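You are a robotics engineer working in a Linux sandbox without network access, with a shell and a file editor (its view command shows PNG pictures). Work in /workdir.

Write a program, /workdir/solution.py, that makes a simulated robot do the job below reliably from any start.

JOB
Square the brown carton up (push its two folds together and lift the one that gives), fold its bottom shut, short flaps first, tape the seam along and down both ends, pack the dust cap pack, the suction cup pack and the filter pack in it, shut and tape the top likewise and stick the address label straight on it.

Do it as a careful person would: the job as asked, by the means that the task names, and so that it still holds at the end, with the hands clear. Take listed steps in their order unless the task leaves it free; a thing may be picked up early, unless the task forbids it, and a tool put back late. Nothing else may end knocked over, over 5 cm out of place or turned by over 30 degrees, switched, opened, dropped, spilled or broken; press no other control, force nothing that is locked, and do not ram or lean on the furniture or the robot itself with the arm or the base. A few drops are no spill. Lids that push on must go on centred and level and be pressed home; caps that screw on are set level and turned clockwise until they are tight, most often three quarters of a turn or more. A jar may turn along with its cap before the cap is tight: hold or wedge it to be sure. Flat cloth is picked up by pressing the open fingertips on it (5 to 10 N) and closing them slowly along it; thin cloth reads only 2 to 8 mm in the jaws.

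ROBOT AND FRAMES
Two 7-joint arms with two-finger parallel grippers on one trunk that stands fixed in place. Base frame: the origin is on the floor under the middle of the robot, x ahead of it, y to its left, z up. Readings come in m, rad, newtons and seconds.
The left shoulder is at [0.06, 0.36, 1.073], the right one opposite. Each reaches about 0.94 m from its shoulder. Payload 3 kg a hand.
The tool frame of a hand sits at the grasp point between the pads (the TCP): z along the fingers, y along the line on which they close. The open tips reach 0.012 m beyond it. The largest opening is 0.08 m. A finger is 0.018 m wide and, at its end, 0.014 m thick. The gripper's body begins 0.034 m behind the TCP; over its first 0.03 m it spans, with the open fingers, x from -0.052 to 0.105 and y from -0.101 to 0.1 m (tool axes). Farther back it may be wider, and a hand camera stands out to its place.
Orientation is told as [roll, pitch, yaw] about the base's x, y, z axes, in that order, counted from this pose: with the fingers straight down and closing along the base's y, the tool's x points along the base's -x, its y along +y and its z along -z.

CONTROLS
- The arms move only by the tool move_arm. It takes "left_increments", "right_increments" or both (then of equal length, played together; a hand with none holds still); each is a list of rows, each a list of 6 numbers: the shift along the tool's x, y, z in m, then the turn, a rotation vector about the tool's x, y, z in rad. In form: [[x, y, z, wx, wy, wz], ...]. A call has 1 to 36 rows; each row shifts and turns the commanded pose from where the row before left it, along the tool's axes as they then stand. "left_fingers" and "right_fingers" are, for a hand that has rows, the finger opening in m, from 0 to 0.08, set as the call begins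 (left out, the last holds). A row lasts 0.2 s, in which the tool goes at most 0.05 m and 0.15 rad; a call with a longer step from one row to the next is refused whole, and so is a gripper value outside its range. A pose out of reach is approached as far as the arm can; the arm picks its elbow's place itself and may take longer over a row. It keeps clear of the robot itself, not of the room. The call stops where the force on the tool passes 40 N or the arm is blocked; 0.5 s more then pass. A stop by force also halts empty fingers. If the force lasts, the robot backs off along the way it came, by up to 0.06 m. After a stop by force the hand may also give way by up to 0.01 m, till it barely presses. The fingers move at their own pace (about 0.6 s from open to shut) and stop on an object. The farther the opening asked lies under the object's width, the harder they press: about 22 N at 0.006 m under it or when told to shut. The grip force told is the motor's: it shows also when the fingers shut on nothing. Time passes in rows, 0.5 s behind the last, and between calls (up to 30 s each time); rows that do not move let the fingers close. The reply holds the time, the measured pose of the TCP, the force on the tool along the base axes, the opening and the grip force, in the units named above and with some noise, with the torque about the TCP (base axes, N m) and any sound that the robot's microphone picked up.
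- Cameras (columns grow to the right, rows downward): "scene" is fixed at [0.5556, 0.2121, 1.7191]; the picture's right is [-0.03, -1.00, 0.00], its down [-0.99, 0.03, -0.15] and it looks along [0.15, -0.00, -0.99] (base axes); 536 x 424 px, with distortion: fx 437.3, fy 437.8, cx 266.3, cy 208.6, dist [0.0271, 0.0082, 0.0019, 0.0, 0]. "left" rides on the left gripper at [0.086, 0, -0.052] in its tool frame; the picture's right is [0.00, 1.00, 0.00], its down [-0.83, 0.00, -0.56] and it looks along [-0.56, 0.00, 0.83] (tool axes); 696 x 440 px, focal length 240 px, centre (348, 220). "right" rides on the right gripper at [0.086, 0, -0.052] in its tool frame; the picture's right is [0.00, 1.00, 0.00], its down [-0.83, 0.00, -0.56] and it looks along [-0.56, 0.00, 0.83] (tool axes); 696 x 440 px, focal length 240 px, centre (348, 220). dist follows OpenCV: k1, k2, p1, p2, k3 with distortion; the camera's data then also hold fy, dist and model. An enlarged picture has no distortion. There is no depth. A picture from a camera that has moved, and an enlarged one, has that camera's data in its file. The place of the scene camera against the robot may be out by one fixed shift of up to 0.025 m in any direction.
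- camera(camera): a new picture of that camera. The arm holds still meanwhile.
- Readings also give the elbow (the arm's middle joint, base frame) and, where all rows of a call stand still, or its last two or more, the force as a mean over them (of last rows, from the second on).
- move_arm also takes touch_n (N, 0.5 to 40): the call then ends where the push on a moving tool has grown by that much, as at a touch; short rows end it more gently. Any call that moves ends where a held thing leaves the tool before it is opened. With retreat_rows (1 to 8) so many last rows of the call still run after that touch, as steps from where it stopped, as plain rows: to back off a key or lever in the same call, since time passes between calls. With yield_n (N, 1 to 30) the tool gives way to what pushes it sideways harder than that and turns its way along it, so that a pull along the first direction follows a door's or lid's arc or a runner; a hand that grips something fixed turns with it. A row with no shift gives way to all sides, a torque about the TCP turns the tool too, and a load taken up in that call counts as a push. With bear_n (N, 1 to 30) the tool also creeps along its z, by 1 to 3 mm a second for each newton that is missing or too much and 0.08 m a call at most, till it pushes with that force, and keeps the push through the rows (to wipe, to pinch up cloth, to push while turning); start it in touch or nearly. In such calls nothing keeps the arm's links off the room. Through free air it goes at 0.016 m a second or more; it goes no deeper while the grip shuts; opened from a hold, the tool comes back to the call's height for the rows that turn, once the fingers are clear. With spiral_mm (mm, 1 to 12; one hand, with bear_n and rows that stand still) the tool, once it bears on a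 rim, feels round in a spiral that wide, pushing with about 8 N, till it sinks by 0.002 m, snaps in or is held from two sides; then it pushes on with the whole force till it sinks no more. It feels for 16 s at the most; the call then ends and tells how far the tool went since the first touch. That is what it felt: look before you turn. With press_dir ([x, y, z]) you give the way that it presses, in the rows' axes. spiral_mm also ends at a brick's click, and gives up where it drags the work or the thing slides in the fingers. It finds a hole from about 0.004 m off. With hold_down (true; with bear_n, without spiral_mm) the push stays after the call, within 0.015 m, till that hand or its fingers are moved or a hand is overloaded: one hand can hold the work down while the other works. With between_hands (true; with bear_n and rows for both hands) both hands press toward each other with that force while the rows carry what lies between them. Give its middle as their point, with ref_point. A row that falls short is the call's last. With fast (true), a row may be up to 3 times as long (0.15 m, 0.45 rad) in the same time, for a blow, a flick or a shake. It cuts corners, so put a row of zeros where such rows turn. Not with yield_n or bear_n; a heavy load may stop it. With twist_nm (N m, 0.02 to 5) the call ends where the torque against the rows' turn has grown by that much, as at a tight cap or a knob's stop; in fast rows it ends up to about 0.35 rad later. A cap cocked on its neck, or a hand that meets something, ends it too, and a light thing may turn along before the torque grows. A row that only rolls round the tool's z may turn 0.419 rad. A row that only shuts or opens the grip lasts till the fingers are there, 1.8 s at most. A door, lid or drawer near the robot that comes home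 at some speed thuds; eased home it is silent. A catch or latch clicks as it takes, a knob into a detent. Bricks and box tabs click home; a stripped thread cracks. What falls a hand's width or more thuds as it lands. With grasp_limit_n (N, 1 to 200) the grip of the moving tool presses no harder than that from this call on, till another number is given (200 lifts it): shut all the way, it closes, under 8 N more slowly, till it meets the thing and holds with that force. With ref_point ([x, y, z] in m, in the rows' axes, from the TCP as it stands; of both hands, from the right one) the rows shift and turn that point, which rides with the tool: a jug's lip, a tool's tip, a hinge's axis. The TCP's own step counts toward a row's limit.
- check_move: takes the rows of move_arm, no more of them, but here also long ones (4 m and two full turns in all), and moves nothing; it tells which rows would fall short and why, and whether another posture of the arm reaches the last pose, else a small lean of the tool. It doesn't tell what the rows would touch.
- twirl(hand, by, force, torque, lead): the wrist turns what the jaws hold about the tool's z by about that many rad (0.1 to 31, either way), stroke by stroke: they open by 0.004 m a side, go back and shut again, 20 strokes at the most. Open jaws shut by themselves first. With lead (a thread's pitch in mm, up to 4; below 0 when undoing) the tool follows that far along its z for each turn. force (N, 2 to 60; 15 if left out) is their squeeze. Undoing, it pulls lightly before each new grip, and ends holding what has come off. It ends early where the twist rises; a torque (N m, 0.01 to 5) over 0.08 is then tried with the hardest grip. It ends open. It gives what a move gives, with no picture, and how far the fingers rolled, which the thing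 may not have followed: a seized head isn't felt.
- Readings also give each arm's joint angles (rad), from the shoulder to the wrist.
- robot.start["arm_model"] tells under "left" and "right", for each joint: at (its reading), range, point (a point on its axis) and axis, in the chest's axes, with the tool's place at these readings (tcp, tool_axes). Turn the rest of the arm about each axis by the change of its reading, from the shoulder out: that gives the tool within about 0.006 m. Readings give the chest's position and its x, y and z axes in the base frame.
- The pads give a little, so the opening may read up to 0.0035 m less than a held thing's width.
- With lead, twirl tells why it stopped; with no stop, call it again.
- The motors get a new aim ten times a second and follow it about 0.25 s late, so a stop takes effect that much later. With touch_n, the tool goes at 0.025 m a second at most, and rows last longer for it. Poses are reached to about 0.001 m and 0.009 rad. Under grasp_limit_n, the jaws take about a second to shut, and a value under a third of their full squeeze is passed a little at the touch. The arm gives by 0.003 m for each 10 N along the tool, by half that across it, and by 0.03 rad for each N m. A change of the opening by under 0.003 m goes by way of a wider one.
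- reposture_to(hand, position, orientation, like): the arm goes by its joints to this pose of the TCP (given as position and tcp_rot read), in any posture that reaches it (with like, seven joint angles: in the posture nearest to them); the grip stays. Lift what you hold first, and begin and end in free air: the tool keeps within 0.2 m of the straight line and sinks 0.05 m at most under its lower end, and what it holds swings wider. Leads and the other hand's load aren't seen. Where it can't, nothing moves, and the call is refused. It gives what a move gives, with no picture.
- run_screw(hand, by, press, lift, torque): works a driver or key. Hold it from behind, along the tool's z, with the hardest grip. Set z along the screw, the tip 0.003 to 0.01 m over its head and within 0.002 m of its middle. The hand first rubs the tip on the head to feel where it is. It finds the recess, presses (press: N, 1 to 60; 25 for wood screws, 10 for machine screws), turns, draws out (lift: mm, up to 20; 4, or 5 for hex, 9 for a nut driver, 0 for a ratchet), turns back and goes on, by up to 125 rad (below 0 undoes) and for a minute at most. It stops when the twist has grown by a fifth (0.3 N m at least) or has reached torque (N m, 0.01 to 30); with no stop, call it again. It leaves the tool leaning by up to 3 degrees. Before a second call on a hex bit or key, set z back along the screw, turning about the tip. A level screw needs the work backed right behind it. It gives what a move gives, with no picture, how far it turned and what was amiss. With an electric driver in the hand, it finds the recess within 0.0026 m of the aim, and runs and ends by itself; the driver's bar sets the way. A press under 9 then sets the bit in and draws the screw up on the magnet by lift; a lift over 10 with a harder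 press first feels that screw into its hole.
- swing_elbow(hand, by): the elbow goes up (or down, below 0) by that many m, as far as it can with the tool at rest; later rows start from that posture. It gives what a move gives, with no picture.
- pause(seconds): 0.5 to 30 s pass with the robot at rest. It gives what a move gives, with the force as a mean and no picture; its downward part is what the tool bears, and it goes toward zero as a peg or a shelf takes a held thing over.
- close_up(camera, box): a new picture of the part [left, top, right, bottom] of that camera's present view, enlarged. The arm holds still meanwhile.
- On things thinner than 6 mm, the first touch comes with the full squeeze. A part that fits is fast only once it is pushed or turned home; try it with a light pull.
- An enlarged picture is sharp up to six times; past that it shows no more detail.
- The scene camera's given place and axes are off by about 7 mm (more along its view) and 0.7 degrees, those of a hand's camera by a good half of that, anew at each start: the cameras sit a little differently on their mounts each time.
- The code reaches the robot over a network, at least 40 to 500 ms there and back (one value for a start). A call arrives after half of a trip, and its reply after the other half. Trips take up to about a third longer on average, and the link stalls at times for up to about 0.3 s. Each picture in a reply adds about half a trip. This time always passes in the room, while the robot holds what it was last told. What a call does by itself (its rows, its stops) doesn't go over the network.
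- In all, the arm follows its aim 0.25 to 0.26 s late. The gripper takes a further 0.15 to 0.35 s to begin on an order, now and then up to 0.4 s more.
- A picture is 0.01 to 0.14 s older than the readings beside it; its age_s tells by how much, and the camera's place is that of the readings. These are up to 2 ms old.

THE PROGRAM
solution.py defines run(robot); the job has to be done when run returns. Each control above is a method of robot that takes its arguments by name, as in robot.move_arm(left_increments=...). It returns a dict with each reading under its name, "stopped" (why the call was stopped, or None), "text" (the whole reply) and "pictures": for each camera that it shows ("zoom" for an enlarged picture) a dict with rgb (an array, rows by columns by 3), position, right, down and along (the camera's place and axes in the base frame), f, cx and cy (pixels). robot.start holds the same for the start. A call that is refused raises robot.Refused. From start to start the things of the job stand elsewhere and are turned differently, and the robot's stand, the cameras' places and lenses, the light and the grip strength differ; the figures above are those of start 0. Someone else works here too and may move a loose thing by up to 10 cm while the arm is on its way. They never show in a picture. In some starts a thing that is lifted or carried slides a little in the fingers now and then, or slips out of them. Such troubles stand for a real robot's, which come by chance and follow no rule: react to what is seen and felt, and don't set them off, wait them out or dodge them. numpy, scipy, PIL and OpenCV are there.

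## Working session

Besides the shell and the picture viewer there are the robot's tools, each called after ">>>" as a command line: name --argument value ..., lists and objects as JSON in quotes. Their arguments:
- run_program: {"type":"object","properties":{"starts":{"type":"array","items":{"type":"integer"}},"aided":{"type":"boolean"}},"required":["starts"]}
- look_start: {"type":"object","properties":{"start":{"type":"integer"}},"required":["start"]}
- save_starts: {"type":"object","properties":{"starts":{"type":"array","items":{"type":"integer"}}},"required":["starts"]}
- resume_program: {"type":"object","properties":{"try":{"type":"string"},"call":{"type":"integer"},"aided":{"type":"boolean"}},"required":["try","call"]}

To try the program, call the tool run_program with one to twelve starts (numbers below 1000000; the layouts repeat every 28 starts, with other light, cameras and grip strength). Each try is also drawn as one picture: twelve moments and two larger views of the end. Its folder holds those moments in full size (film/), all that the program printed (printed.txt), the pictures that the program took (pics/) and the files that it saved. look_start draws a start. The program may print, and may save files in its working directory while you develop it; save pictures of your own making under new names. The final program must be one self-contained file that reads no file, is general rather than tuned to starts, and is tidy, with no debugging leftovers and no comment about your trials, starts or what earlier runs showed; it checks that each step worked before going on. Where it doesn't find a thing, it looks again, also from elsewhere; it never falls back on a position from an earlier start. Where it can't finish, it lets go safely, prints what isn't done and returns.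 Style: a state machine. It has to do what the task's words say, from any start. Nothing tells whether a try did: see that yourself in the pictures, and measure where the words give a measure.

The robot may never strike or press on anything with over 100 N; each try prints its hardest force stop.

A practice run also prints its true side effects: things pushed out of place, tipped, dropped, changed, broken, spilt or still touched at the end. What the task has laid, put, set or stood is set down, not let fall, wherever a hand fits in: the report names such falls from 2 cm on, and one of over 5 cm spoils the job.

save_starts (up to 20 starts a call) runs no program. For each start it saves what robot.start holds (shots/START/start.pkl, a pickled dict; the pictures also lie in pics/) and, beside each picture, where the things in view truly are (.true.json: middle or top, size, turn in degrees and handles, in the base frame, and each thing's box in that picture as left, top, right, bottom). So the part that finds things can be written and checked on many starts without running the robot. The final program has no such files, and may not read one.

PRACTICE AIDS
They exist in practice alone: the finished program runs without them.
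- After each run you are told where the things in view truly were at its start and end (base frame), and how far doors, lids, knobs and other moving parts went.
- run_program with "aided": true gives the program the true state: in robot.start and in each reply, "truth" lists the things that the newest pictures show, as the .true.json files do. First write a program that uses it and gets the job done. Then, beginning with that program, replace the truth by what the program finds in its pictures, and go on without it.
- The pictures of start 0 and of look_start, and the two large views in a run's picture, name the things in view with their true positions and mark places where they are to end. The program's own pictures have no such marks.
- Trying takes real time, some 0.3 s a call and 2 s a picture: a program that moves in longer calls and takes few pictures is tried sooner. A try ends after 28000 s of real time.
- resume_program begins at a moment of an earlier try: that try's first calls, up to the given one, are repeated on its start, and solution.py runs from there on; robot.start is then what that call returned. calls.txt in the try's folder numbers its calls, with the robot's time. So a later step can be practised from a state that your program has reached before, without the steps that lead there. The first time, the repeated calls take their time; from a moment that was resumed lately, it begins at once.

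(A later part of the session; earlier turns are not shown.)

>>> run_program --starts '[196,197,198,199,200,201,202,203,204,205,206,207]'

```text
start 196: the program ran to its end; ended at 1338 s after 494 calls; force stops 0; side effects: none; picture: runs/111_start196/film.png
truly, at the start (base frame, m): brown carton middle [0.686, 0.379, 0.742], turned -57.0 degrees; dust cap pack middle [0.656, 0.03, 0.76], turned -29.0 degrees; brown carton inside top [0.65, 0.356, 0.818], turned -57.0 degrees; suction cup pack middle [0.898, 0.153, 0.758], turned -148.0 degrees; filter pack middle [0.612, -0.076, 0.756], turned 0.0 degrees; address label middle [0.841, -0.001, 0.815], turned -83.0 degrees; brown carton right bottom flap middle [0.718, 0.179, 0.744], turned to -0.0 degrees (shut 90.0, open 0.0); brown carton back bottom flap middle [0.695, 0.207, 0.751], turned to 0.0 degrees (shut 90.0, open 0.0); brown carton left bottom flap middle [0.597, 0.364, 0.748], turned to 0.0 degrees (shut 90.0, open 0.0); label feeder middle [0.867, 0.002, 0.777], turned -83.0 degrees; brown carton front bottom flap middle [0.613, 0.332, 0.742], turned to 0.0 degrees (shut 90.0, open 0.0); brown carton left wall middle [0.666, 0.409, 0.748], turned to 2.0 degrees (shut 90.0, open 0.0); brown carton back wall middle [0.768, 0.254, 0.751], turned to 178.0 degrees (shut 90.0, open 0.0); brown carton left top flap middle [0.735, 0.454, 0.748], turned to 0.0 degrees (shut 90.0, open 0.0); brown carton front top flap middle [0.758, 0.427, 0.742], turned to 0.0 degrees (shut 90.0, open 0.0)
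truly, at the end (base frame, m): brown carton middle [0.585, 0.26, 0.79], turned 32.0 degrees; address label middle [0.637, 0.169, 0.84], turned -58.0 degrees; red tape gun middle [0.75, 0.599, 0.769], turned -3.0 degrees; brown carton front top flap middle [0.605, 0.228, 0.838], turned to 90.1 degrees (shut 90.0, open 0.0)
truly, parts that move: brown carton right bottom flap turns from 90 (shut) to 0 (open) degrees: -0 at the start, -0 to 129 on the way, 89.7 at the end; brown carton back bottom flap turns from 90 (shut) to 0 (open) degrees: 0 at the start, 0 to 90.3 on the way, 90 at the end; brown carton left bottom flap turns from 90 (shut) to 0 (open) degrees: 0 at the start, 0 to 114.3 on the way, 89.7 at the end; brown carton front bottom flap turns from 90 (shut) to 0 (open) degrees: 0 at the start, 0 to 90.3 on the way, 90 at the end; brown carton left wall turns from 90 (shut) to 0 (open) degrees: 2 at the start, 2 to 129.9 on the way, 87.9 at the end; brown carton back wall turns from 90 (shut) to 0 (open) degrees: 178 at the start, 50.1 to 178 on the way, 92.1 at the end; brown carton left top flap turns from 90 (shut) to 0 (open) degrees: 0 at the start, 0 to 114.5 on the way, 89.9 at the end; brown carton front top flap turns from 90 (shut) to 0 (open) degrees: 0 at the start, -82.6 to 90.3 on the way, 90.1 at the end

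start 197: the program ran to its end; ended at 1303 s after 485 calls; force stops 1, the hardest at 40 N; side effects: none; picture: runs/111_start197/film.png
truly, at the start (base frame, m): dust cap pack middle [0.589, 0.024, 0.76], turned 160.0 degrees; brown carton inside top [0.617, 0.36, 0.818], turned -93.0 degrees; suction cup pack middle [0.681, -0.024, 0.758], turned 86.0 degrees; filter pack middle [0.626, -0.15, 0.756], turned 7.0 degrees; address label middle [0.85, -0.05, 0.815], turned -92.0 degrees; brown carton left bottom flap middle [0.578, 0.397, 0.748], turned to 0.0 degrees (shut 90.0, open 0.0); brown carton front bottom flap middle [0.573, 0.362, 0.742], turned to 0.0 degrees (shut 90.0, open 0.0); brown carton back bottom flap middle [0.564, 0.212, 0.751], turned to 0.0 degrees (shut 90.0, open 0.0); brown carton left wall middle [0.661, 0.392, 0.748], turned to 2.0 degrees (shut 90.0, open 0.0); brown carton back wall middle [0.65, 0.208, 0.751], turned to 178.0 degrees (shut 90.0, open 0.0); brown carton right wall middle [0.648, 0.172, 0.744], turned to 2.0 degrees (shut 90.0, open 0.0); brown carton left top flap middle [0.743, 0.388, 0.748], turned to 0.0 degrees (shut 90.0, open 0.0); brown carton front top flap middle [0.745, 0.352, 0.742], turned to 0.0 degrees (shut 90.0, open 0.0); brown carton back top flap middle [0.736, 0.203, 0.751], turned to 0.0 degrees (shut 90.0, open 0.0); brown carton right top flap middle [0.731, 0.168, 0.744], turned to -0.0 degrees (shut 90.0, open 0.0)
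truly, at the end (base frame, m): brown carton middle [0.582, 0.265, 0.79], turned 31.0 degrees; address label middle [0.626, 0.17, 0.84], turned -57.0 degrees; red tape gun middle [0.781, 0.605, 0.769], turned -6.0 degrees; brown carton front top flap middle [0.602, 0.232, 0.838], turned to 90.2 degrees (shut 90.0, open 0.0)
truly, parts that move: brown carton left bottom flap turns from 90 (shut) to 0 (open) degrees: 0 at the start, 0 to 126 on the way, 89.7 at the end; brown carton front bottom flap turns from 90 (shut) to 0 (open) degrees: 0 at the start, 0 to 90.3 on the way, 90 at the end; brown carton back bottom flap turns from 90 (shut) to 0 (open) degrees: 0 at the start, 0 to 90.3 on the way, 90 at the end; brown carton left wall turns from 90 (shut) to 0 (open) degrees: 2 at the start, 2 to 134.5 on the way, 89 at the end; brown carton back wall turns from 90 (shut) to 0 (open) degrees: 178 at the start, 45.5 to 178 on the way, 91 at the end; brown carton right wall turns from 90 (shut) to 0 (open) degrees: 2 at the start, 2 to 134.5 on the way, 89 at the end; brown carton left top flap turns from 90 (shut) to 0 (open) degrees: 0 at the start, 0 to 113.3 on the way, 89.9 at the end; brown carton front top flap turns from 90 (shut) to 0 (open) degrees: 0 at the start, -83.6 to 90.3 on the way, 90.2 at the end

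start 198: the program ran to its end; ended at 1267 s after 495 calls; force stops 0; side effects: none; picture: runs/111_start198/film.png
truly, at the start (base frame, m): dust cap pack middle [0.684, -0.187, 0.76], turned 113.0 degrees; brown carton inside top [0.7, 0.363, 0.818], turned -80.0 degrees; suction cup pack middle [0.667, 0.03, 0.758], turned -175.0 degrees; filter pack middle [0.711, -0.08, 0.756], turned -21.0 degrees; address label middle [0.866, -0.019, 0.815], turned -71.0 degrees; brown carton left bottom flap middle [0.654, 0.391, 0.748], turned to 0.0 degrees (shut 90.0, open 0.0); brown carton front bottom flap middle [0.656, 0.355, 0.742], turned to 0.0 degrees (shut 90.0, open 0.0); label feeder middle [0.89, -0.011, 0.777], turned -71.0 degrees; brown carton back bottom flap middle [0.681, 0.208, 0.751], turned to 0.0 degrees (shut 90.0, open 0.0); brown carton left wall middle [0.735, 0.404, 0.748], turned to 2.0 degrees (shut 90.0, open 0.0); brown carton right bottom flap middle [0.691, 0.174, 0.744], turned to -0.0 degrees (shut 90.0, open 0.0); brown carton right wall middle [0.772, 0.187, 0.744], turned to 2.0 degrees (shut 90.0, open 0.0); brown carton back wall middle [0.767, 0.222, 0.751], turned to 178.0 degrees (shut 90.0, open 0.0)
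truly, at the end (base frame, m): brown carton middle [0.579, 0.26, 0.79], turned 32.0 degrees; address label middle [0.629, 0.165, 0.84], turned -57.0 degrees; red tape gun middle [0.766, 0.661, 0.769], turned -20.0 degrees; brown carton front top flap middle [0.6, 0.228, 0.838], turned to 90.2 degrees (shut 90.0, open 0.0)
truly, parts that move: brown carton left bottom flap turns from 90 (shut) to 0 (open) degrees: 0 at the start, 0 to 113.9 on the way, 89.7 at the end; brown carton front bottom flap turns from 90 (shut) to 0 (open) degrees: 0 at the start, 0 to 90.3 on the way, 90 at the end; brown carton back bottom flap turns from 90 (shut) to 0 (open) degrees: 0 at the start, 0 to 90.3 on the way, 90 at the end; brown carton left wall turns from 90 (shut) to 0 (open) degrees: 2 at the start, 2 to 131.9 on the way, 87.5 at the end; brown carton right bottom flap turns from 90 (shut) to 0 (open) degrees: -0 at the start, -0 to 128.2 on the way, 89.7 at the end; brown carton right wall turns from 90 (shut) to 0 (open) degrees: 2 at the start, 2 to 131.9 on the way, 87.5 at the end; brown carton back wall turns from 90 (shut) to 0 (open) degrees: 178 at the start, 48.2 to 178 on the way, 92.5 at the end; brown carton left top flap turns from 90 (shut) to 0 (open) degrees: 0 at the start, 0 to 118 on the way, 89.9 at the end

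start 199: the program ran to its end; ended at 1289 s after 497 calls; force stops 0; side effects: none; picture: runs/111_start199/film.png
truly, at the start (base frame, m): dust cap pack middle [0.608, 0.06, 0.76], turned -164.0 degrees; brown carton inside top [0.712, 0.36, 0.818], turned -91.0 degrees; suction cup pack middle [0.726, 0.033, 0.758], turned -124.0 degrees; filter pack middle [0.616, -0.065, 0.756], turned -125.0 degrees; address label middle [0.833, -0.05, 0.815], turned -90.0 degrees; brown carton left bottom flap middle [0.672, 0.396, 0.748], turned to 0.0 degrees (shut 90.0, open 0.0); brown carton front bottom flap middle [0.668, 0.361, 0.742], turned to 0.0 degrees (shut 90.0, open 0.0); brown carton left wall middle [0.754, 0.394, 0.748], turned to 2.0 degrees (shut 90.0, open 0.0); brown carton back bottom flap middle [0.665, 0.211, 0.751], turned to 0.0 degrees (shut 90.0, open 0.0); red tape gun middle [0.737, 0.668, 0.769], turned 5.0 degrees; brown carton right bottom flap middle [0.669, 0.175, 0.744], turned to -0.0 degrees (shut 90.0, open 0.0); brown carton left top flap middle [0.837, 0.393, 0.748], turned to 0.0 degrees (shut 90.0, open 0.0)
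truly, at the end (base frame, m): brown carton middle [0.584, 0.268, 0.79], turned 32.0 degrees; address label middle [0.632, 0.175, 0.84], turned -59.0 degrees; red tape gun middle [0.733, 0.669, 0.769], turned 6.0 degrees; brown carton front top flap middle [0.604, 0.235, 0.838], turned to 90.2 degrees (shut 90.0, open 0.0)
truly, parts that move: brown carton left bottom flap turns from 90 (shut) to 0 (open) degrees: 0 at the start, 0 to 126.9 on the way, 89.7 at the end; brown carton front bottom flap turns from 90 (shut) to 0 (open) degrees: 0 at the start, 0 to 90.3 on the way, 90 at the end; brown carton left wall turns from 90 (shut) to 0 (open) degrees: 2 at the start, 2 to 132.8 on the way, 89.6 at the end; brown carton back bottom flap turns from 90 (shut) to 0 (open) degrees: 0 at the start, 0 to 90.3 on the way, 90 at the end; brown carton right bottom flap turns from 90 (shut) to 0 (open) degrees: -0 at the start, -0 to 114.5 on the way, 89.7 at the end; brown carton left top flap turns from 90 (shut) to 0 (open) degrees: 0 at the start, 0 to 123.6 on the way, 90 at the end; brown carton back wall turns from 90 (shut) to 0 (open) degrees: 178 at the start, 47.2 to 178 on the way, 90.4 at the end; brown carton front top flap turns from 90 (shut) to 0 (open) degrees: 0 at the start, -80.8 to 90.3 on the way, 90.2 at the end

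start 200: the program ran to its end; ended at 1196 s after 494 calls; force stops 0; side effects: none; picture: runs/111_start200/film.png
truly, at the start (base frame, m): dust cap pack middle [0.579, -0.117, 0.76], turned -101.0 degrees; brown carton inside top [0.678, 0.38, 0.818], turned -90.0 degrees; suction cup pack middle [0.694, -0.044, 0.758], turned 160.0 degrees; filter pack middle [0.719, -0.151, 0.756], turned 85.0 degrees; address label middle [0.855, -0.005, 0.815], turned -90.0 degrees; brown carton front bottom flap middle [0.634, 0.38, 0.742], turned to 0.0 degrees (shut 90.0, open 0.0); brown carton left bottom flap middle [0.638, 0.415, 0.748], turned to 0.0 degrees (shut 90.0, open 0.0); brown carton back bottom flap middle [0.634, 0.23, 0.751], turned to 0.0 degrees (shut 90.0, open 0.0); brown carton left wall middle [0.72, 0.415, 0.748], turned to 2.0 degrees (shut 90.0, open 0.0); brown carton right bottom flap middle [0.638, 0.195, 0.744], turned to -0.0 degrees (shut 90.0, open 0.0); brown carton back wall middle [0.72, 0.23, 0.751], turned to 178.0 degrees (shut 90.0, open 0.0); brown carton right wall middle [0.72, 0.194, 0.744], turned to 2.0 degrees (shut 90.0, open 0.0); brown carton left top flap middle [0.803, 0.415, 0.748], turned to 0.0 degrees (shut 90.0, open 0.0); brown carton front top flap middle [0.806, 0.38, 0.742], turned to 0.0 degrees (shut 90.0, open 0.0); brown carton back top flap middle [0.806, 0.23, 0.751], turned to 0.0 degrees (shut 90.0, open 0.0); red tape gun middle [0.734, 0.621, 0.769], turned -10.0 degrees
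truly, at the end (base frame, m): brown carton middle [0.582, 0.262, 0.79], turned 31.0 degrees; address label middle [0.63, 0.167, 0.84], turned -59.0 degrees; red tape gun middle [0.734, 0.62, 0.769], turned -10.0 degrees; brown carton front top flap middle [0.601, 0.23, 0.838], turned to 90.2 degrees (shut 90.0, open 0.0)
truly, parts that move: brown carton front bottom flap turns from 90 (shut) to 0 (open) degrees: 0 at the start, 0 to 90.3 on the way, 90 at the end; brown carton left bottom flap turns from 90 (shut) to 0 (open) degrees: 0 at the start, 0 to 130.4 on the way, 89.7 at the end; brown carton back bottom flap turns from 90 (shut) to 0 (open) degrees: 0 at the start, 0 to 90.3 on the way, 90 at the end; brown carton left wall turns from 90 (shut) to 0 (open) degrees: 2 at the start, 2 to 131 on the way, 87.7 at the end; brown carton right bottom flap turns from 90 (shut) to 0 (open) degrees: -0 at the start, -0 to 112.3 on the way, 89.7 at the end; brown carton back wall turns from 90 (shut) to 0 (open) degrees: 178 at the start, 49 to 178 on the way, 92.3 at the end; brown carton right wall turns from 90 (shut) to 0 (open) degrees: 2 at the start, 2 to 131 on the way, 87.7 at the end; brown carton left top flap turns from 90 (shut) to 0 (open) degrees: 0 at the start, 0 to 116.8 on the way, 90 at the end

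start 201: the program ran to its end; ended at 581 s after 270 calls; force stops 0; side effects: none; picture: runs/111_start201/film.png
truly, at the start (base frame, m): dust cap pack middle [0.695, 0.039, 0.76], turned 131.0 degrees; brown carton inside top [0.7, 0.398, 0.818], turned -107.0 degrees; suction cup pack middle [0.91, 0.203, 0.758], turned 164.0 degrees; filter pack middle [0.803, -0.082, 0.756], turned 179.0 degrees; address label middle [0.898, 0.046, 0.815], turned -69.0 degrees; brown carton back bottom flap middle [0.613, 0.268, 0.751], turned to 0.0 degrees (shut 90.0, open 0.0); brown carton front bottom flap middle [0.658, 0.411, 0.742], turned to 0.0 degrees (shut 90.0, open 0.0); brown carton right bottom flap middle [0.606, 0.233, 0.744], turned to -0.0 degrees (shut 90.0, open 0.0); brown carton left bottom flap middle [0.672, 0.443, 0.748], turned to 0.0 degrees (shut 90.0, open 0.0); brown carton back wall middle [0.695, 0.242, 0.751], turned to 178.0 degrees (shut 90.0, open 0.0); brown carton right wall middle [0.685, 0.208, 0.744], turned to 2.0 degrees (shut 90.0, open 0.0); brown carton left wall middle [0.75, 0.418, 0.748], turned to 2.0 degrees (shut 90.0, open 0.0)
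truly, at the end (base frame, m): brown carton middle [0.644, 0.222, 0.864], turned -147.0 degrees; dust cap pack middle [0.633, -0.113, 0.76], turned 180.0 degrees; brown carton inside top [0.686, 0.158, 0.906], turned -147.0 degrees; filter pack middle [0.754, -0.128, 0.756], turned -180.0 degrees; address label middle [0.898, 0.046, 0.815], turned -69.0 degrees; brown carton front bottom flap middle [0.644, 0.222, 0.95], turned to 0.1 degrees (shut 90.0, open 0.0); red tape gun middle [0.809, 0.71, 0.769], turned -10.0 degrees
truly, parts that move: brown carton back bottom flap turns from 90 (shut) to 0 (open) degrees: 0 at the start, 0 to 0 on the way, 0 at the end; brown carton front bottom flap turns from 90 (shut) to 0 (open) degrees: 0 at the start, 0 to 0.1 on the way, 0.1 at the end; brown carton right bottom flap turns from 90 (shut) to 0 (open) degrees: -0 at the start, -0 to 126.6 on the way, 75 at the end; brown carton left bottom flap turns from 90 (shut) to 0 (open) degrees: 0 at the start, 0 to 125.9 on the way, 75.7 at the end; brown carton back wall turns from 90 (shut) to 0 (open) degrees: 178 at the start, 49.3 to 178 on the way, 92.1 at the end; brown carton right wall turns from 90 (shut) to 0 (open) degrees: 2 at the start, 2 to 90.8 on the way, 87.9 at the end; brown carton left wall turns from 90 (shut) to 0 (open) degrees: 2 at the start, 2 to 130.7 on the way, 87.9 at the end; brown carton right top flap turns from 90 (shut) to 0 (open) degrees: -0 at the start, -0 to 0.2 on the way, 0.2 at the end
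fold_short: a pose was out of reach
fold_short: a pose was out of reach
fold_short: a pose was out of reach
fold_short: a pose was out of reach
fold_short: a pose was out of reach
Not done: shut and tape the bottom, pack the three packs, shut and tape the top, stick the label on

start 202: the program ran to its end; ended at 1474 s after 527 calls; force stops 1, the hardest at 40 N; side effects: none; picture: runs/111_start202/film.png
truly, at the start (base frame, m): dust cap pack middle [0.804, -0.121, 0.76], turned 115.0 degrees; brown carton inside top [0.607, 0.323, 0.818], turned -89.0 degrees; suction cup pack middle [0.892, 0.176, 0.758], turned -130.0 degrees; filter pack middle [0.685, 0.005, 0.756], turned 23.0 degrees; address label middle [0.863, 0.021, 0.815], turned -84.0 degrees; brown carton left bottom flap middle [0.566, 0.358, 0.748], turned to 0.0 degrees (shut 90.0, open 0.0); brown carton left wall middle [0.649, 0.359, 0.748], turned to 2.0 degrees (shut 90.0, open 0.0); brown carton front bottom flap middle [0.563, 0.322, 0.742], turned to 0.0 degrees (shut 90.0, open 0.0); brown carton left top flap middle [0.731, 0.36, 0.748], turned to 0.0 degrees (shut 90.0, open 0.0); brown carton front top flap middle [0.736, 0.325, 0.742], turned to 0.0 degrees (shut 90.0, open 0.0); brown carton back bottom flap middle [0.565, 0.172, 0.751], turned to 0.0 degrees (shut 90.0, open 0.0); brown carton back wall middle [0.652, 0.174, 0.751], turned to 178.0 degrees (shut 90.0, open 0.0); brown carton right bottom flap middle [0.57, 0.137, 0.744], turned to -0.0 degrees (shut 90.0, open 0.0); red tape gun middle [0.754, 0.618, 0.769], turned -12.0 degrees; brown carton right wall middle [0.652, 0.138, 0.744], turned to 2.0 degrees (shut 90.0, open 0.0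); brown carton back top flap middle [0.738, 0.175, 0.751], turned to 0.0 degrees (shut 90.0, open 0.0)
truly, at the end (base frame, m): brown carton middle [0.583, 0.262, 0.79], turned 31.0 degrees; address label middle [0.635, 0.166, 0.84], turned -57.0 degrees; red tape gun middle [0.752, 0.618, 0.769], turned -13.0 degrees; brown carton front top flap middle [0.602, 0.229, 0.838], turned to 90.1 degrees (shut 90.0, open 0.0)
truly, parts that move: brown carton left bottom flap turns from 90 (shut) to 0 (open) degrees: 0 at the start, 0 to 114.4 on the way, 89.7 at the end; brown carton left wall turns from 90 (shut) to 0 (open) degrees: 2 at the start, 2 to 131.4 on the way, 87.8 at the end; brown carton front bottom flap turns from 90 (shut) to 0 (open) degrees: 0 at the start, 0 to 90.3 on the way, 90 at the end; brown carton left top flap turns from 90 (shut) to 0 (open) degrees: 0 at the start, 0 to 118.3 on the way, 89.9 at the end; brown carton front top flap turns from 90 (shut) to 0 (open) degrees: 0 at the start, -81.1 to 90.3 on the way, 90.1 at the end; brown carton back bottom flap turns from 90 (shut) to 0 (open) degrees: 0 at the start, 0 to 90.3 on the way, 90 at the end; brown carton back wall turns from 90 (shut) to 0 (open) degrees: 178 at the start, 48.6 to 178 on the way, 92.2 at the end; brown carton right bottom flap turns from 90 (shut) to 0 (open) degrees: -0 at the start, -0 to 120.7 on the way, 89.7 at the end
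take_label_off: stopped in row 1 (right hand): the force on the tool passed its limit at 40 N (the readings are from after the stop); the commanded pose is now the measured one

start 203: the program ran to its end; ended at 1230 s after 525 calls; force stops 0; side effects: none; picture: runs/111_start203/film.png
truly, at the start (base frame, m): dust cap pack middle [0.728, 0.039, 0.76], turned 60.0 degrees; brown carton inside top [0.644, 0.338, 0.818], turned -78.0 degrees; suction cup pack middle [0.631, -0.127, 0.758], turned 54.0 degrees; filter pack middle [0.778, -0.101, 0.756], turned 44.0 degrees; address label middle [0.837, 0.048, 0.815], turned -93.0 degrees; brown carton left bottom flap middle [0.597, 0.364, 0.748], turned to 0.0 degrees (shut 90.0, open 0.0); brown carton front bottom flap middle [0.601, 0.329, 0.742], turned to 0.0 degrees (shut 90.0, open 0.0); brown carton back bottom flap middle [0.633, 0.182, 0.751], turned to 0.0 degrees (shut 90.0, open 0.0); brown carton left wall middle [0.678, 0.381, 0.748], turned to 2.0 degrees (shut 90.0, open 0.0); brown carton right bottom flap middle [0.644, 0.149, 0.744], turned to -0.0 degrees (shut 90.0, open 0.0); brown carton back wall middle [0.717, 0.2, 0.751], turned to 178.0 degrees (shut 90.0, open 0.0); brown carton right wall middle [0.724, 0.166, 0.744], turned to 2.0 degrees (shut 90.0, open 0.0)
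truly, at the end (base frame, m): brown carton middle [0.584, 0.292, 0.79], turned 32.0 degrees; address label middle [0.632, 0.2, 0.84], turned -57.0 degrees; red tape gun middle [0.725, 0.608, 0.769], turned -10.0 degrees; brown carton front top flap middle [0.604, 0.26, 0.838], turned to 90.1 degrees (shut 90.0, open 0.0); brown carton right top flap middle [0.69, 0.266, 0.834], turned to 89.9 degrees (shut 90.0, open 0.0)
truly, parts that move: brown carton left bottom flap turns from 90 (shut) to 0 (open) degrees: 0 at the start, 0 to 126 on the way, 89.7 at the end; brown carton front bottom flap turns from 90 (shut) to 0 (open) degrees: 0 at the start, 0 to 90.3 on the way, 89.9 at the end; brown carton back bottom flap turns from 90 (shut) to 0 (open) degrees: 0 at the start, 0 to 90.3 on the way, 89.9 at the end; brown carton left wall turns from 90 (shut) to 0 (open) degrees: 2 at the start, 2 to 130.5 on the way, 88.2 at the end; brown carton right bottom flap turns from 90 (shut) to 0 (open) degrees: -0 at the start, -0 to 115.6 on the way, 89.7 at the end; brown carton back wall turns from 90 (shut) to 0 (open) degrees: 178 at the start, 49.5 to 178 on the way, 91.8 at the end; brown carton right wall turns from 90 (shut) to 0 (open) degrees: 2 at the start, 2 to 91.1 on the way, 88.2 at the end; brown carton left top flap turns from 90 (shut) to 0 (open) degrees: 0 at the start, 0 to 117 on the way, 89.9 at the end

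start 204: the program ran to its end; ended at 1091 s after 455 calls; force stops 0; side effects: caps pack on the floor; caps pack was dropped, not set down; picture: runs/111_start204/film.png
truly, at the start (base frame, m): dust cap pack middle [0.68, 0.056, 0.76], turned -109.0 degrees; brown carton inside top [0.675, 0.412, 0.818], turned -70.0 degrees; suction cup pack middle [0.779, 0.084, 0.758], turned 122.0 degrees; filter pack middle [0.683, -0.067, 0.756], turned 144.0 degrees; address label middle [0.913, 0.061, 0.815], turned -85.0 degrees; brown carton left bottom flap middle [0.626, 0.431, 0.748], turned to 0.0 degrees (shut 90.0, open 0.0); brown carton front bottom flap middle [0.634, 0.397, 0.742], turned to 0.0 degrees (shut 90.0, open 0.0); brown carton left wall middle [0.703, 0.459, 0.748], turned to 2.0 degrees (shut 90.0, open 0.0); brown carton right bottom flap middle [0.7, 0.224, 0.744], turned to -0.0 degrees (shut 90.0, open 0.0); brown carton back bottom flap middle [0.685, 0.256, 0.751], turned to 0.0 degrees (shut 90.0, open 0.0)
truly, at the end (base frame, m): brown carton middle [0.63, 0.213, 0.79], turned 34.0 degrees; brown carton inside top [0.673, 0.149, 0.748], turned 34.0 degrees; suction cup pack middle [0.711, 0.888, 0.758], turned 180.0 degrees; filter pack middle [0.632, -0.115, 0.756], turned 180.0 degrees; address label middle [0.913, 0.061, 0.815], turned -85.0 degrees; brown carton back top flap middle [0.718, 0.087, 0.876], turned to -0.0 degrees (shut 90.0, open 0.0); brown carton left top flap middle [0.581, 0.088, 0.872], turned to 0.1 degrees (shut 90.0, open 0.0); brown carton right top flap middle [0.767, 0.212, 0.872], turned to 0.1 degrees (shut 90.0, open 0.0); brown carton front top flap middle [0.615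, 0.236, 0.865], turned to -46.1 degrees (shut 90.0, open 0.0); brown carton back wall middle [0.718, 0.087, 0.79], turned to 91.3 degrees (shut 90.0, open 0.0); brown carton left wall middle [0.581, 0.088, 0.79], turned to 88.7 degrees (shut 90.0, open 0.0); brown carton left bottom flap middle [0.612, 0.109, 0.745], turned to 89.7 degrees (shut 90.0, open 0.0); brown carton right wall middle [0.767, 0.212, 0.79], turned to 88.7 degrees (shut 90.0, open 0.0); brown carton back bottom flap middle [0.697, 0.119, 0.742], turned to 90.0 degrees (shut 90.0, open 0.0); brown carton front bottom flap middle [0.651, 0.181, 0.742], turned to 90.0 degrees (shut 90.0, open 0.0); red tape gun middle [0.781, 0.664, 0.769], turned -4.0 degrees
truly, parts that move: brown carton left bottom flap turns from 90 (shut) to 0 (open) degrees: 0 at the start, 0 to 128.9 on the way, 89.7 at the end; brown carton front bottom flap turns from 90 (shut) to 0 (open) degrees: 0 at the start, 0 to 90.3 on the way, 90 at the end; brown carton left wall turns from 90 (shut) to 0 (open) degrees: 2 at the start, 2 to 131.4 on the way, 88.7 at the end; brown carton right bottom flap turns from 90 (shut) to 0 (open) degrees: -0 at the start, -0 to 113.4 on the way, 89.7 at the end; brown carton back bottom flap turns from 90 (shut) to 0 (open) degrees: 0 at the start, 0 to 90.3 on the way, 90 at the end; brown carton left top flap turns from 90 (shut) to 0 (open) degrees: 0 at the start, 0 to 0.1 on the way, 0.1 at the end; brown carton front top flap turns from 90 (shut) to 0 (open) degrees: 0 at the start, -81.1 to 5.6 on the way, -46.1 at the end; brown carton back wall turns from 90 (shut) to 0 (open) degrees: 178 at the start, 48.6 to 178 on the way, 91.3 at the end
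pack: stopped in row 5 (left hand): the held thing left the tool; the commanded pose is now the measured one
pack: stopped in row 5 (left hand): the held thing left the tool; the commanded pose is now the measured one
recovering: the dust cap pack is not to be seen
recovering: the dust cap pack is not to be seen
recovering: the dust cap pack is not to be seen
recovering: the dust cap pack is not to be seen
recovering: the dust cap pack is not to be seen
recovering: the dust cap pack is not to be seen
Not done: pack the three packs, shut and tape the top, stick the label on

start 205: the program ran to its end; ended at 1352 s after 587 calls; force stops 0; side effects: none; picture: runs/111_start205/film.png
truly, at the start (base frame, m): dust cap pack middle [0.615, -0.08, 0.76], turned -104.0 degrees; brown carton inside top [0.627, 0.379, 0.818], turned -66.0 degrees; suction cup pack middle [0.669, 0.033, 0.758], turned -137.0 degrees; filter pack middle [0.721, -0.098, 0.756], turned 7.0 degrees; address label middle [0.888, -0.02, 0.815], turned -95.0 degrees; brown carton left bottom flap middle [0.576, 0.395, 0.748], turned to 0.0 degrees (shut 90.0, open 0.0); brown carton front bottom flap middle [0.587, 0.361, 0.742], turned to 0.0 degrees (shut 90.0, open 0.0); brown carton left wall middle [0.651, 0.429, 0.748], turned to 2.0 degrees (shut 90.0, open 0.0); brown carton back bottom flap middle [0.649, 0.225, 0.751], turned to 0.0 degrees (shut 90.0, open 0.0); brown carton left top flap middle [0.726, 0.463, 0.748], turned to 0.0 degrees (shut 90.0, open 0.0); brown carton front top flap middle [0.744, 0.432, 0.742], turned to 0.0 degrees (shut 90.0, open 0.0); brown carton back wall middle [0.727, 0.26, 0.751], turned to 178.0 degrees (shut 90.0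, open 0.0); brown carton right bottom flap middle [0.667, 0.194, 0.744], turned to -0.0 degrees (shut 90.0, open 0.0); brown carton back top flap middle [0.806, 0.296, 0.751], turned to 0.0 degrees (shut 90.0, open 0.0)
truly, at the end (base frame, m): brown carton middle [0.583, 0.258, 0.79], turned 32.0 degrees; address label middle [0.635, 0.165, 0.84], turned -58.0 degrees; red tape gun middle [0.757, 0.667, 0.769], turned -14.0 degrees; brown carton front top flap middle [0.603, 0.225, 0.838], turned to 90.2 degrees (shut 90.0, open 0.0)
truly, parts that move: brown carton left bottom flap turns from 90 (shut) to 0 (open) degrees: 0 at the start, 0 to 127.9 on the way, 89.7 at the end; brown carton front bottom flap turns from 90 (shut) to 0 (open) degrees: 0 at the start, 0 to 90.3 on the way, 90 at the end; brown carton left wall turns from 90 (shut) to 0 (open) degrees: 2 at the start, 2 to 130.9 on the way, 87.5 at the end; brown carton back bottom flap turns from 90 (shut) to 0 (open) degrees: 0 at the start, 0 to 90.3 on the way, 90 at the end; brown carton left top flap turns from 90 (shut) to 0 (open) degrees: 0 at the start, 0 to 116.5 on the way, 90 at the end; brown carton front top flap turns from 90 (shut) to 0 (open) degrees: 0 at the start, -82 to 90.3 on the way, 90.2 at the end; brown carton back wall turns from 90 (shut) to 0 (open) degrees: 178 at the start, 49.1 to 178 on the way, 92.5 at the end; brown carton right bottom flap turns from 90 (shut) to 0 (open) degrees: -0 at the start, -0 to 112.9 on the way, 89.7 at the end
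clear_packs: something is in the way of the fingers
pack: stopped in row 14 (left hand): the held thing left the tool; the commanded pose is now the measured one
fetch_gun: stopped in row 13 (left hand): the held thing left the tool; the commanded pose is now the measured one

start 206: the program ran to its end; ended at 1198 s after 491 calls; force stops 0; side effects: none; picture: runs/111_start206/film.png
truly, at the start (base frame, m): dust cap pack middle [0.645, 0.002, 0.76], turned -34.0 degrees; brown carton inside top [0.602, 0.356, 0.818], turned -89.0 degrees; suction cup pack middle [0.82, -0.082, 0.758], turned 80.0 degrees; filter pack middle [0.662, -0.128, 0.756], turned 153.0 degrees; address label middle [0.866, 0.04, 0.815], turned -85.0 degrees; brown carton front bottom flap middle [0.558, 0.356, 0.742], turned to 0.0 degrees (shut 90.0, open 0.0); brown carton left bottom flap middle [0.561, 0.391, 0.748], turned to 0.0 degrees (shut 90.0, open 0.0); brown carton back bottom flap middle [0.56, 0.206, 0.751], turned to 0.0 degrees (shut 90.0, open 0.0); brown carton right bottom flap middle [0.564, 0.171, 0.744], turned to -0.0 degrees (shut 90.0, open 0.0); brown carton right wall middle [0.647, 0.172, 0.744], turned to 2.0 degrees (shut 90.0, open 0.0); brown carton left wall middle [0.644, 0.392, 0.748], turned to 2.0 degrees (shut 90.0, open 0.0); brown carton back wall middle [0.646, 0.207, 0.751], turned to 178.0 degrees (shut 90.0, open 0.0); brown carton right top flap middle [0.729, 0.173, 0.744], turned to -0.0 degrees (shut 90.0, open 0.0); brown carton back top flap middle [0.732, 0.208, 0.751], turned to 0.0 degrees (shut 90.0, open 0.0); label feeder middle [0.892, 0.042, 0.777], turned -85.0 degrees; brown carton left top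 flap middle [0.726, 0.393, 0.748], turned to 0.0 degrees (shut 90.0, open 0.0)
truly, at the end (base frame, m): brown carton middle [0.588, 0.261, 0.79], turned 32.0 degrees; address label middle [0.637, 0.169, 0.84], turned -56.0 degrees; red tape gun middle [0.723, 0.65, 0.769], turned -2.0 degrees; brown carton front top flap middle [0.609, 0.229, 0.838], turned to 90.2 degrees (shut 90.0, open 0.0)
truly, parts that move: brown carton front bottom flap turns from 90 (shut) to 0 (open) degrees: 0 at the start, 0 to 90.3 on the way, 90 at the end; brown carton left bottom flap turns from 90 (shut) to 0 (open) degrees: 0 at the start, 0 to 123.1 on the way, 89.7 at the end; brown carton back bottom flap turns from 90 (shut) to 0 (open) degrees: 0 at the start, 0 to 90.3 on the way, 90 at the end; brown carton right bottom flap turns from 90 (shut) to 0 (open) degrees: -0 at the start, -0 to 120.7 on the way, 89.7 at the end; brown carton right wall turns from 90 (shut) to 0 (open) degrees: 2 at the start, 2 to 131.3 on the way, 89.2 at the end; brown carton left wall turns from 90 (shut) to 0 (open) degrees: 2 at the start, 2 to 131.3 on the way, 89.2 at the end; brown carton back wall turns from 90 (shut) to 0 (open) degrees: 178 at the start, 48.7 to 178 on the way, 90.8 at the end; brown carton right top flap turns from 90 (shut) to 0 (open) degrees: -0 at the start, -0 to 119.4 on the way, 90 at the end

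start 207: the program ran to its end; ended at 1918 s after 813 calls; force stops 0; side effects: none; picture: runs/111_start207/film.png
truly, at the start (base frame, m): dust cap pack middle [0.787, -0.147, 0.76], turned -137.0 degrees; brown carton inside top [0.736, 0.419, 0.818], turned -122.0 degrees; suction cup pack middle [0.691, 0.051, 0.758], turned -174.0 degrees; filter pack middle [0.602, -0.146, 0.756], turned 42.0 degrees; address label middle [0.855, -0.005, 0.815], turned -90.0 degrees; brown carton back bottom flap middle [0.62, 0.315, 0.751], turned to 0.0 degrees (shut 90.0, open 0.0); brown carton right bottom flap middle [0.605, 0.283, 0.744], turned to -0.0 degrees (shut 90.0, open 0.0); brown carton front bottom flap middle [0.699, 0.443, 0.742], turned to 0.0 degrees (shut 90.0, open 0.0); brown carton left bottom flap middle [0.721, 0.47, 0.748], turned to 0.0 degrees (shut 90.0, open 0.0); brown carton back wall middle [0.693, 0.27, 0.751], turned to 178.0 degrees (shut 90.0, open 0.0); brown carton right wall middle [0.675, 0.24, 0.744], turned to 2.0 degrees (shut 90.0, open 0.0); brown carton left wall middle [0.791, 0.427, 0.748], turned to 2.0 degrees (shut 90.0, open 0.0); brown carton back top flap middle [0.767, 0.224, 0.751], turned to 0.0 degrees (shut 90.0, open 0.0); brown carton right top flap middle [0.745, 0.196, 0.744], turned to -0.0 degrees (shut 90.0, open 0.0); red tape gun middle [0.734, 0.622, 0.769], turned -10.0 degrees; brown carton front top flap middle [0.846, 0.352, 0.742], turned to 0.0 degrees (shut 90.0, open 0.0)
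truly, at the end (base frame, m): brown carton middle [0.577, 0.267, 0.79], turned 32.0 degrees; address label middle [0.629, 0.173, 0.84], turned -55.0 degrees; red tape gun middle [0.728, 0.622, 0.769], turned -10.0 degrees; brown carton front top flap middle [0.597, 0.235, 0.838], turned to 90.2 degrees (shut 90.0, open 0.0); brown carton right top flap middle [0.684, 0.242, 0.834], turned to 89.9 degrees (shut 90.0, open 0.0)
truly, parts that move: brown carton back bottom flap turns from 90 (shut) to 0 (open) degrees: 0 at the start, -0.8 to 90.3 on the way, 90 at the end; brown carton right bottom flap turns from 90 (shut) to 0 (open) degrees: -0 at the start, -0 to 120.6 on the way, 89.7 at the end; brown carton front bottom flap turns from 90 (shut) to 0 (open) degrees: 0 at the start, -0.9 to 90.3 on the way, 90 at the end; brown carton left bottom flap turns from 90 (shut) to 0 (open) degrees: 0 at the start, 0 to 123.1 on the way, 89.7 at the end; brown carton back wall turns from 90 (shut) to 0 (open) degrees: 178 at the start, 48.9 to 178 on the way, 92.6 at the end; brown carton right wall turns from 90 (shut) to 0 (open) degrees: 2 at the start, 2 to 131.1 on the way, 87.4 at the end; brown carton left wall turns from 90 (shut) to 0 (open) degrees: 2 at the start, 2 to 131.1 on the way, 87.4 at the end; brown carton back top flap turns from 90 (shut) to 0 (open) degrees: 0 at the start, -3.5 to 90.3 on the way, 90.2 at the end
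pack: the dust cap pack is not in the hand
fetch_gun: the tape gun has slipped in the fingers
fetch_gun: the tape gun has slipped in the fingers
fetch_gun: the tape gun has slipped in the fingers
fetch_gun: the tape gun has slipped in the fingers
```

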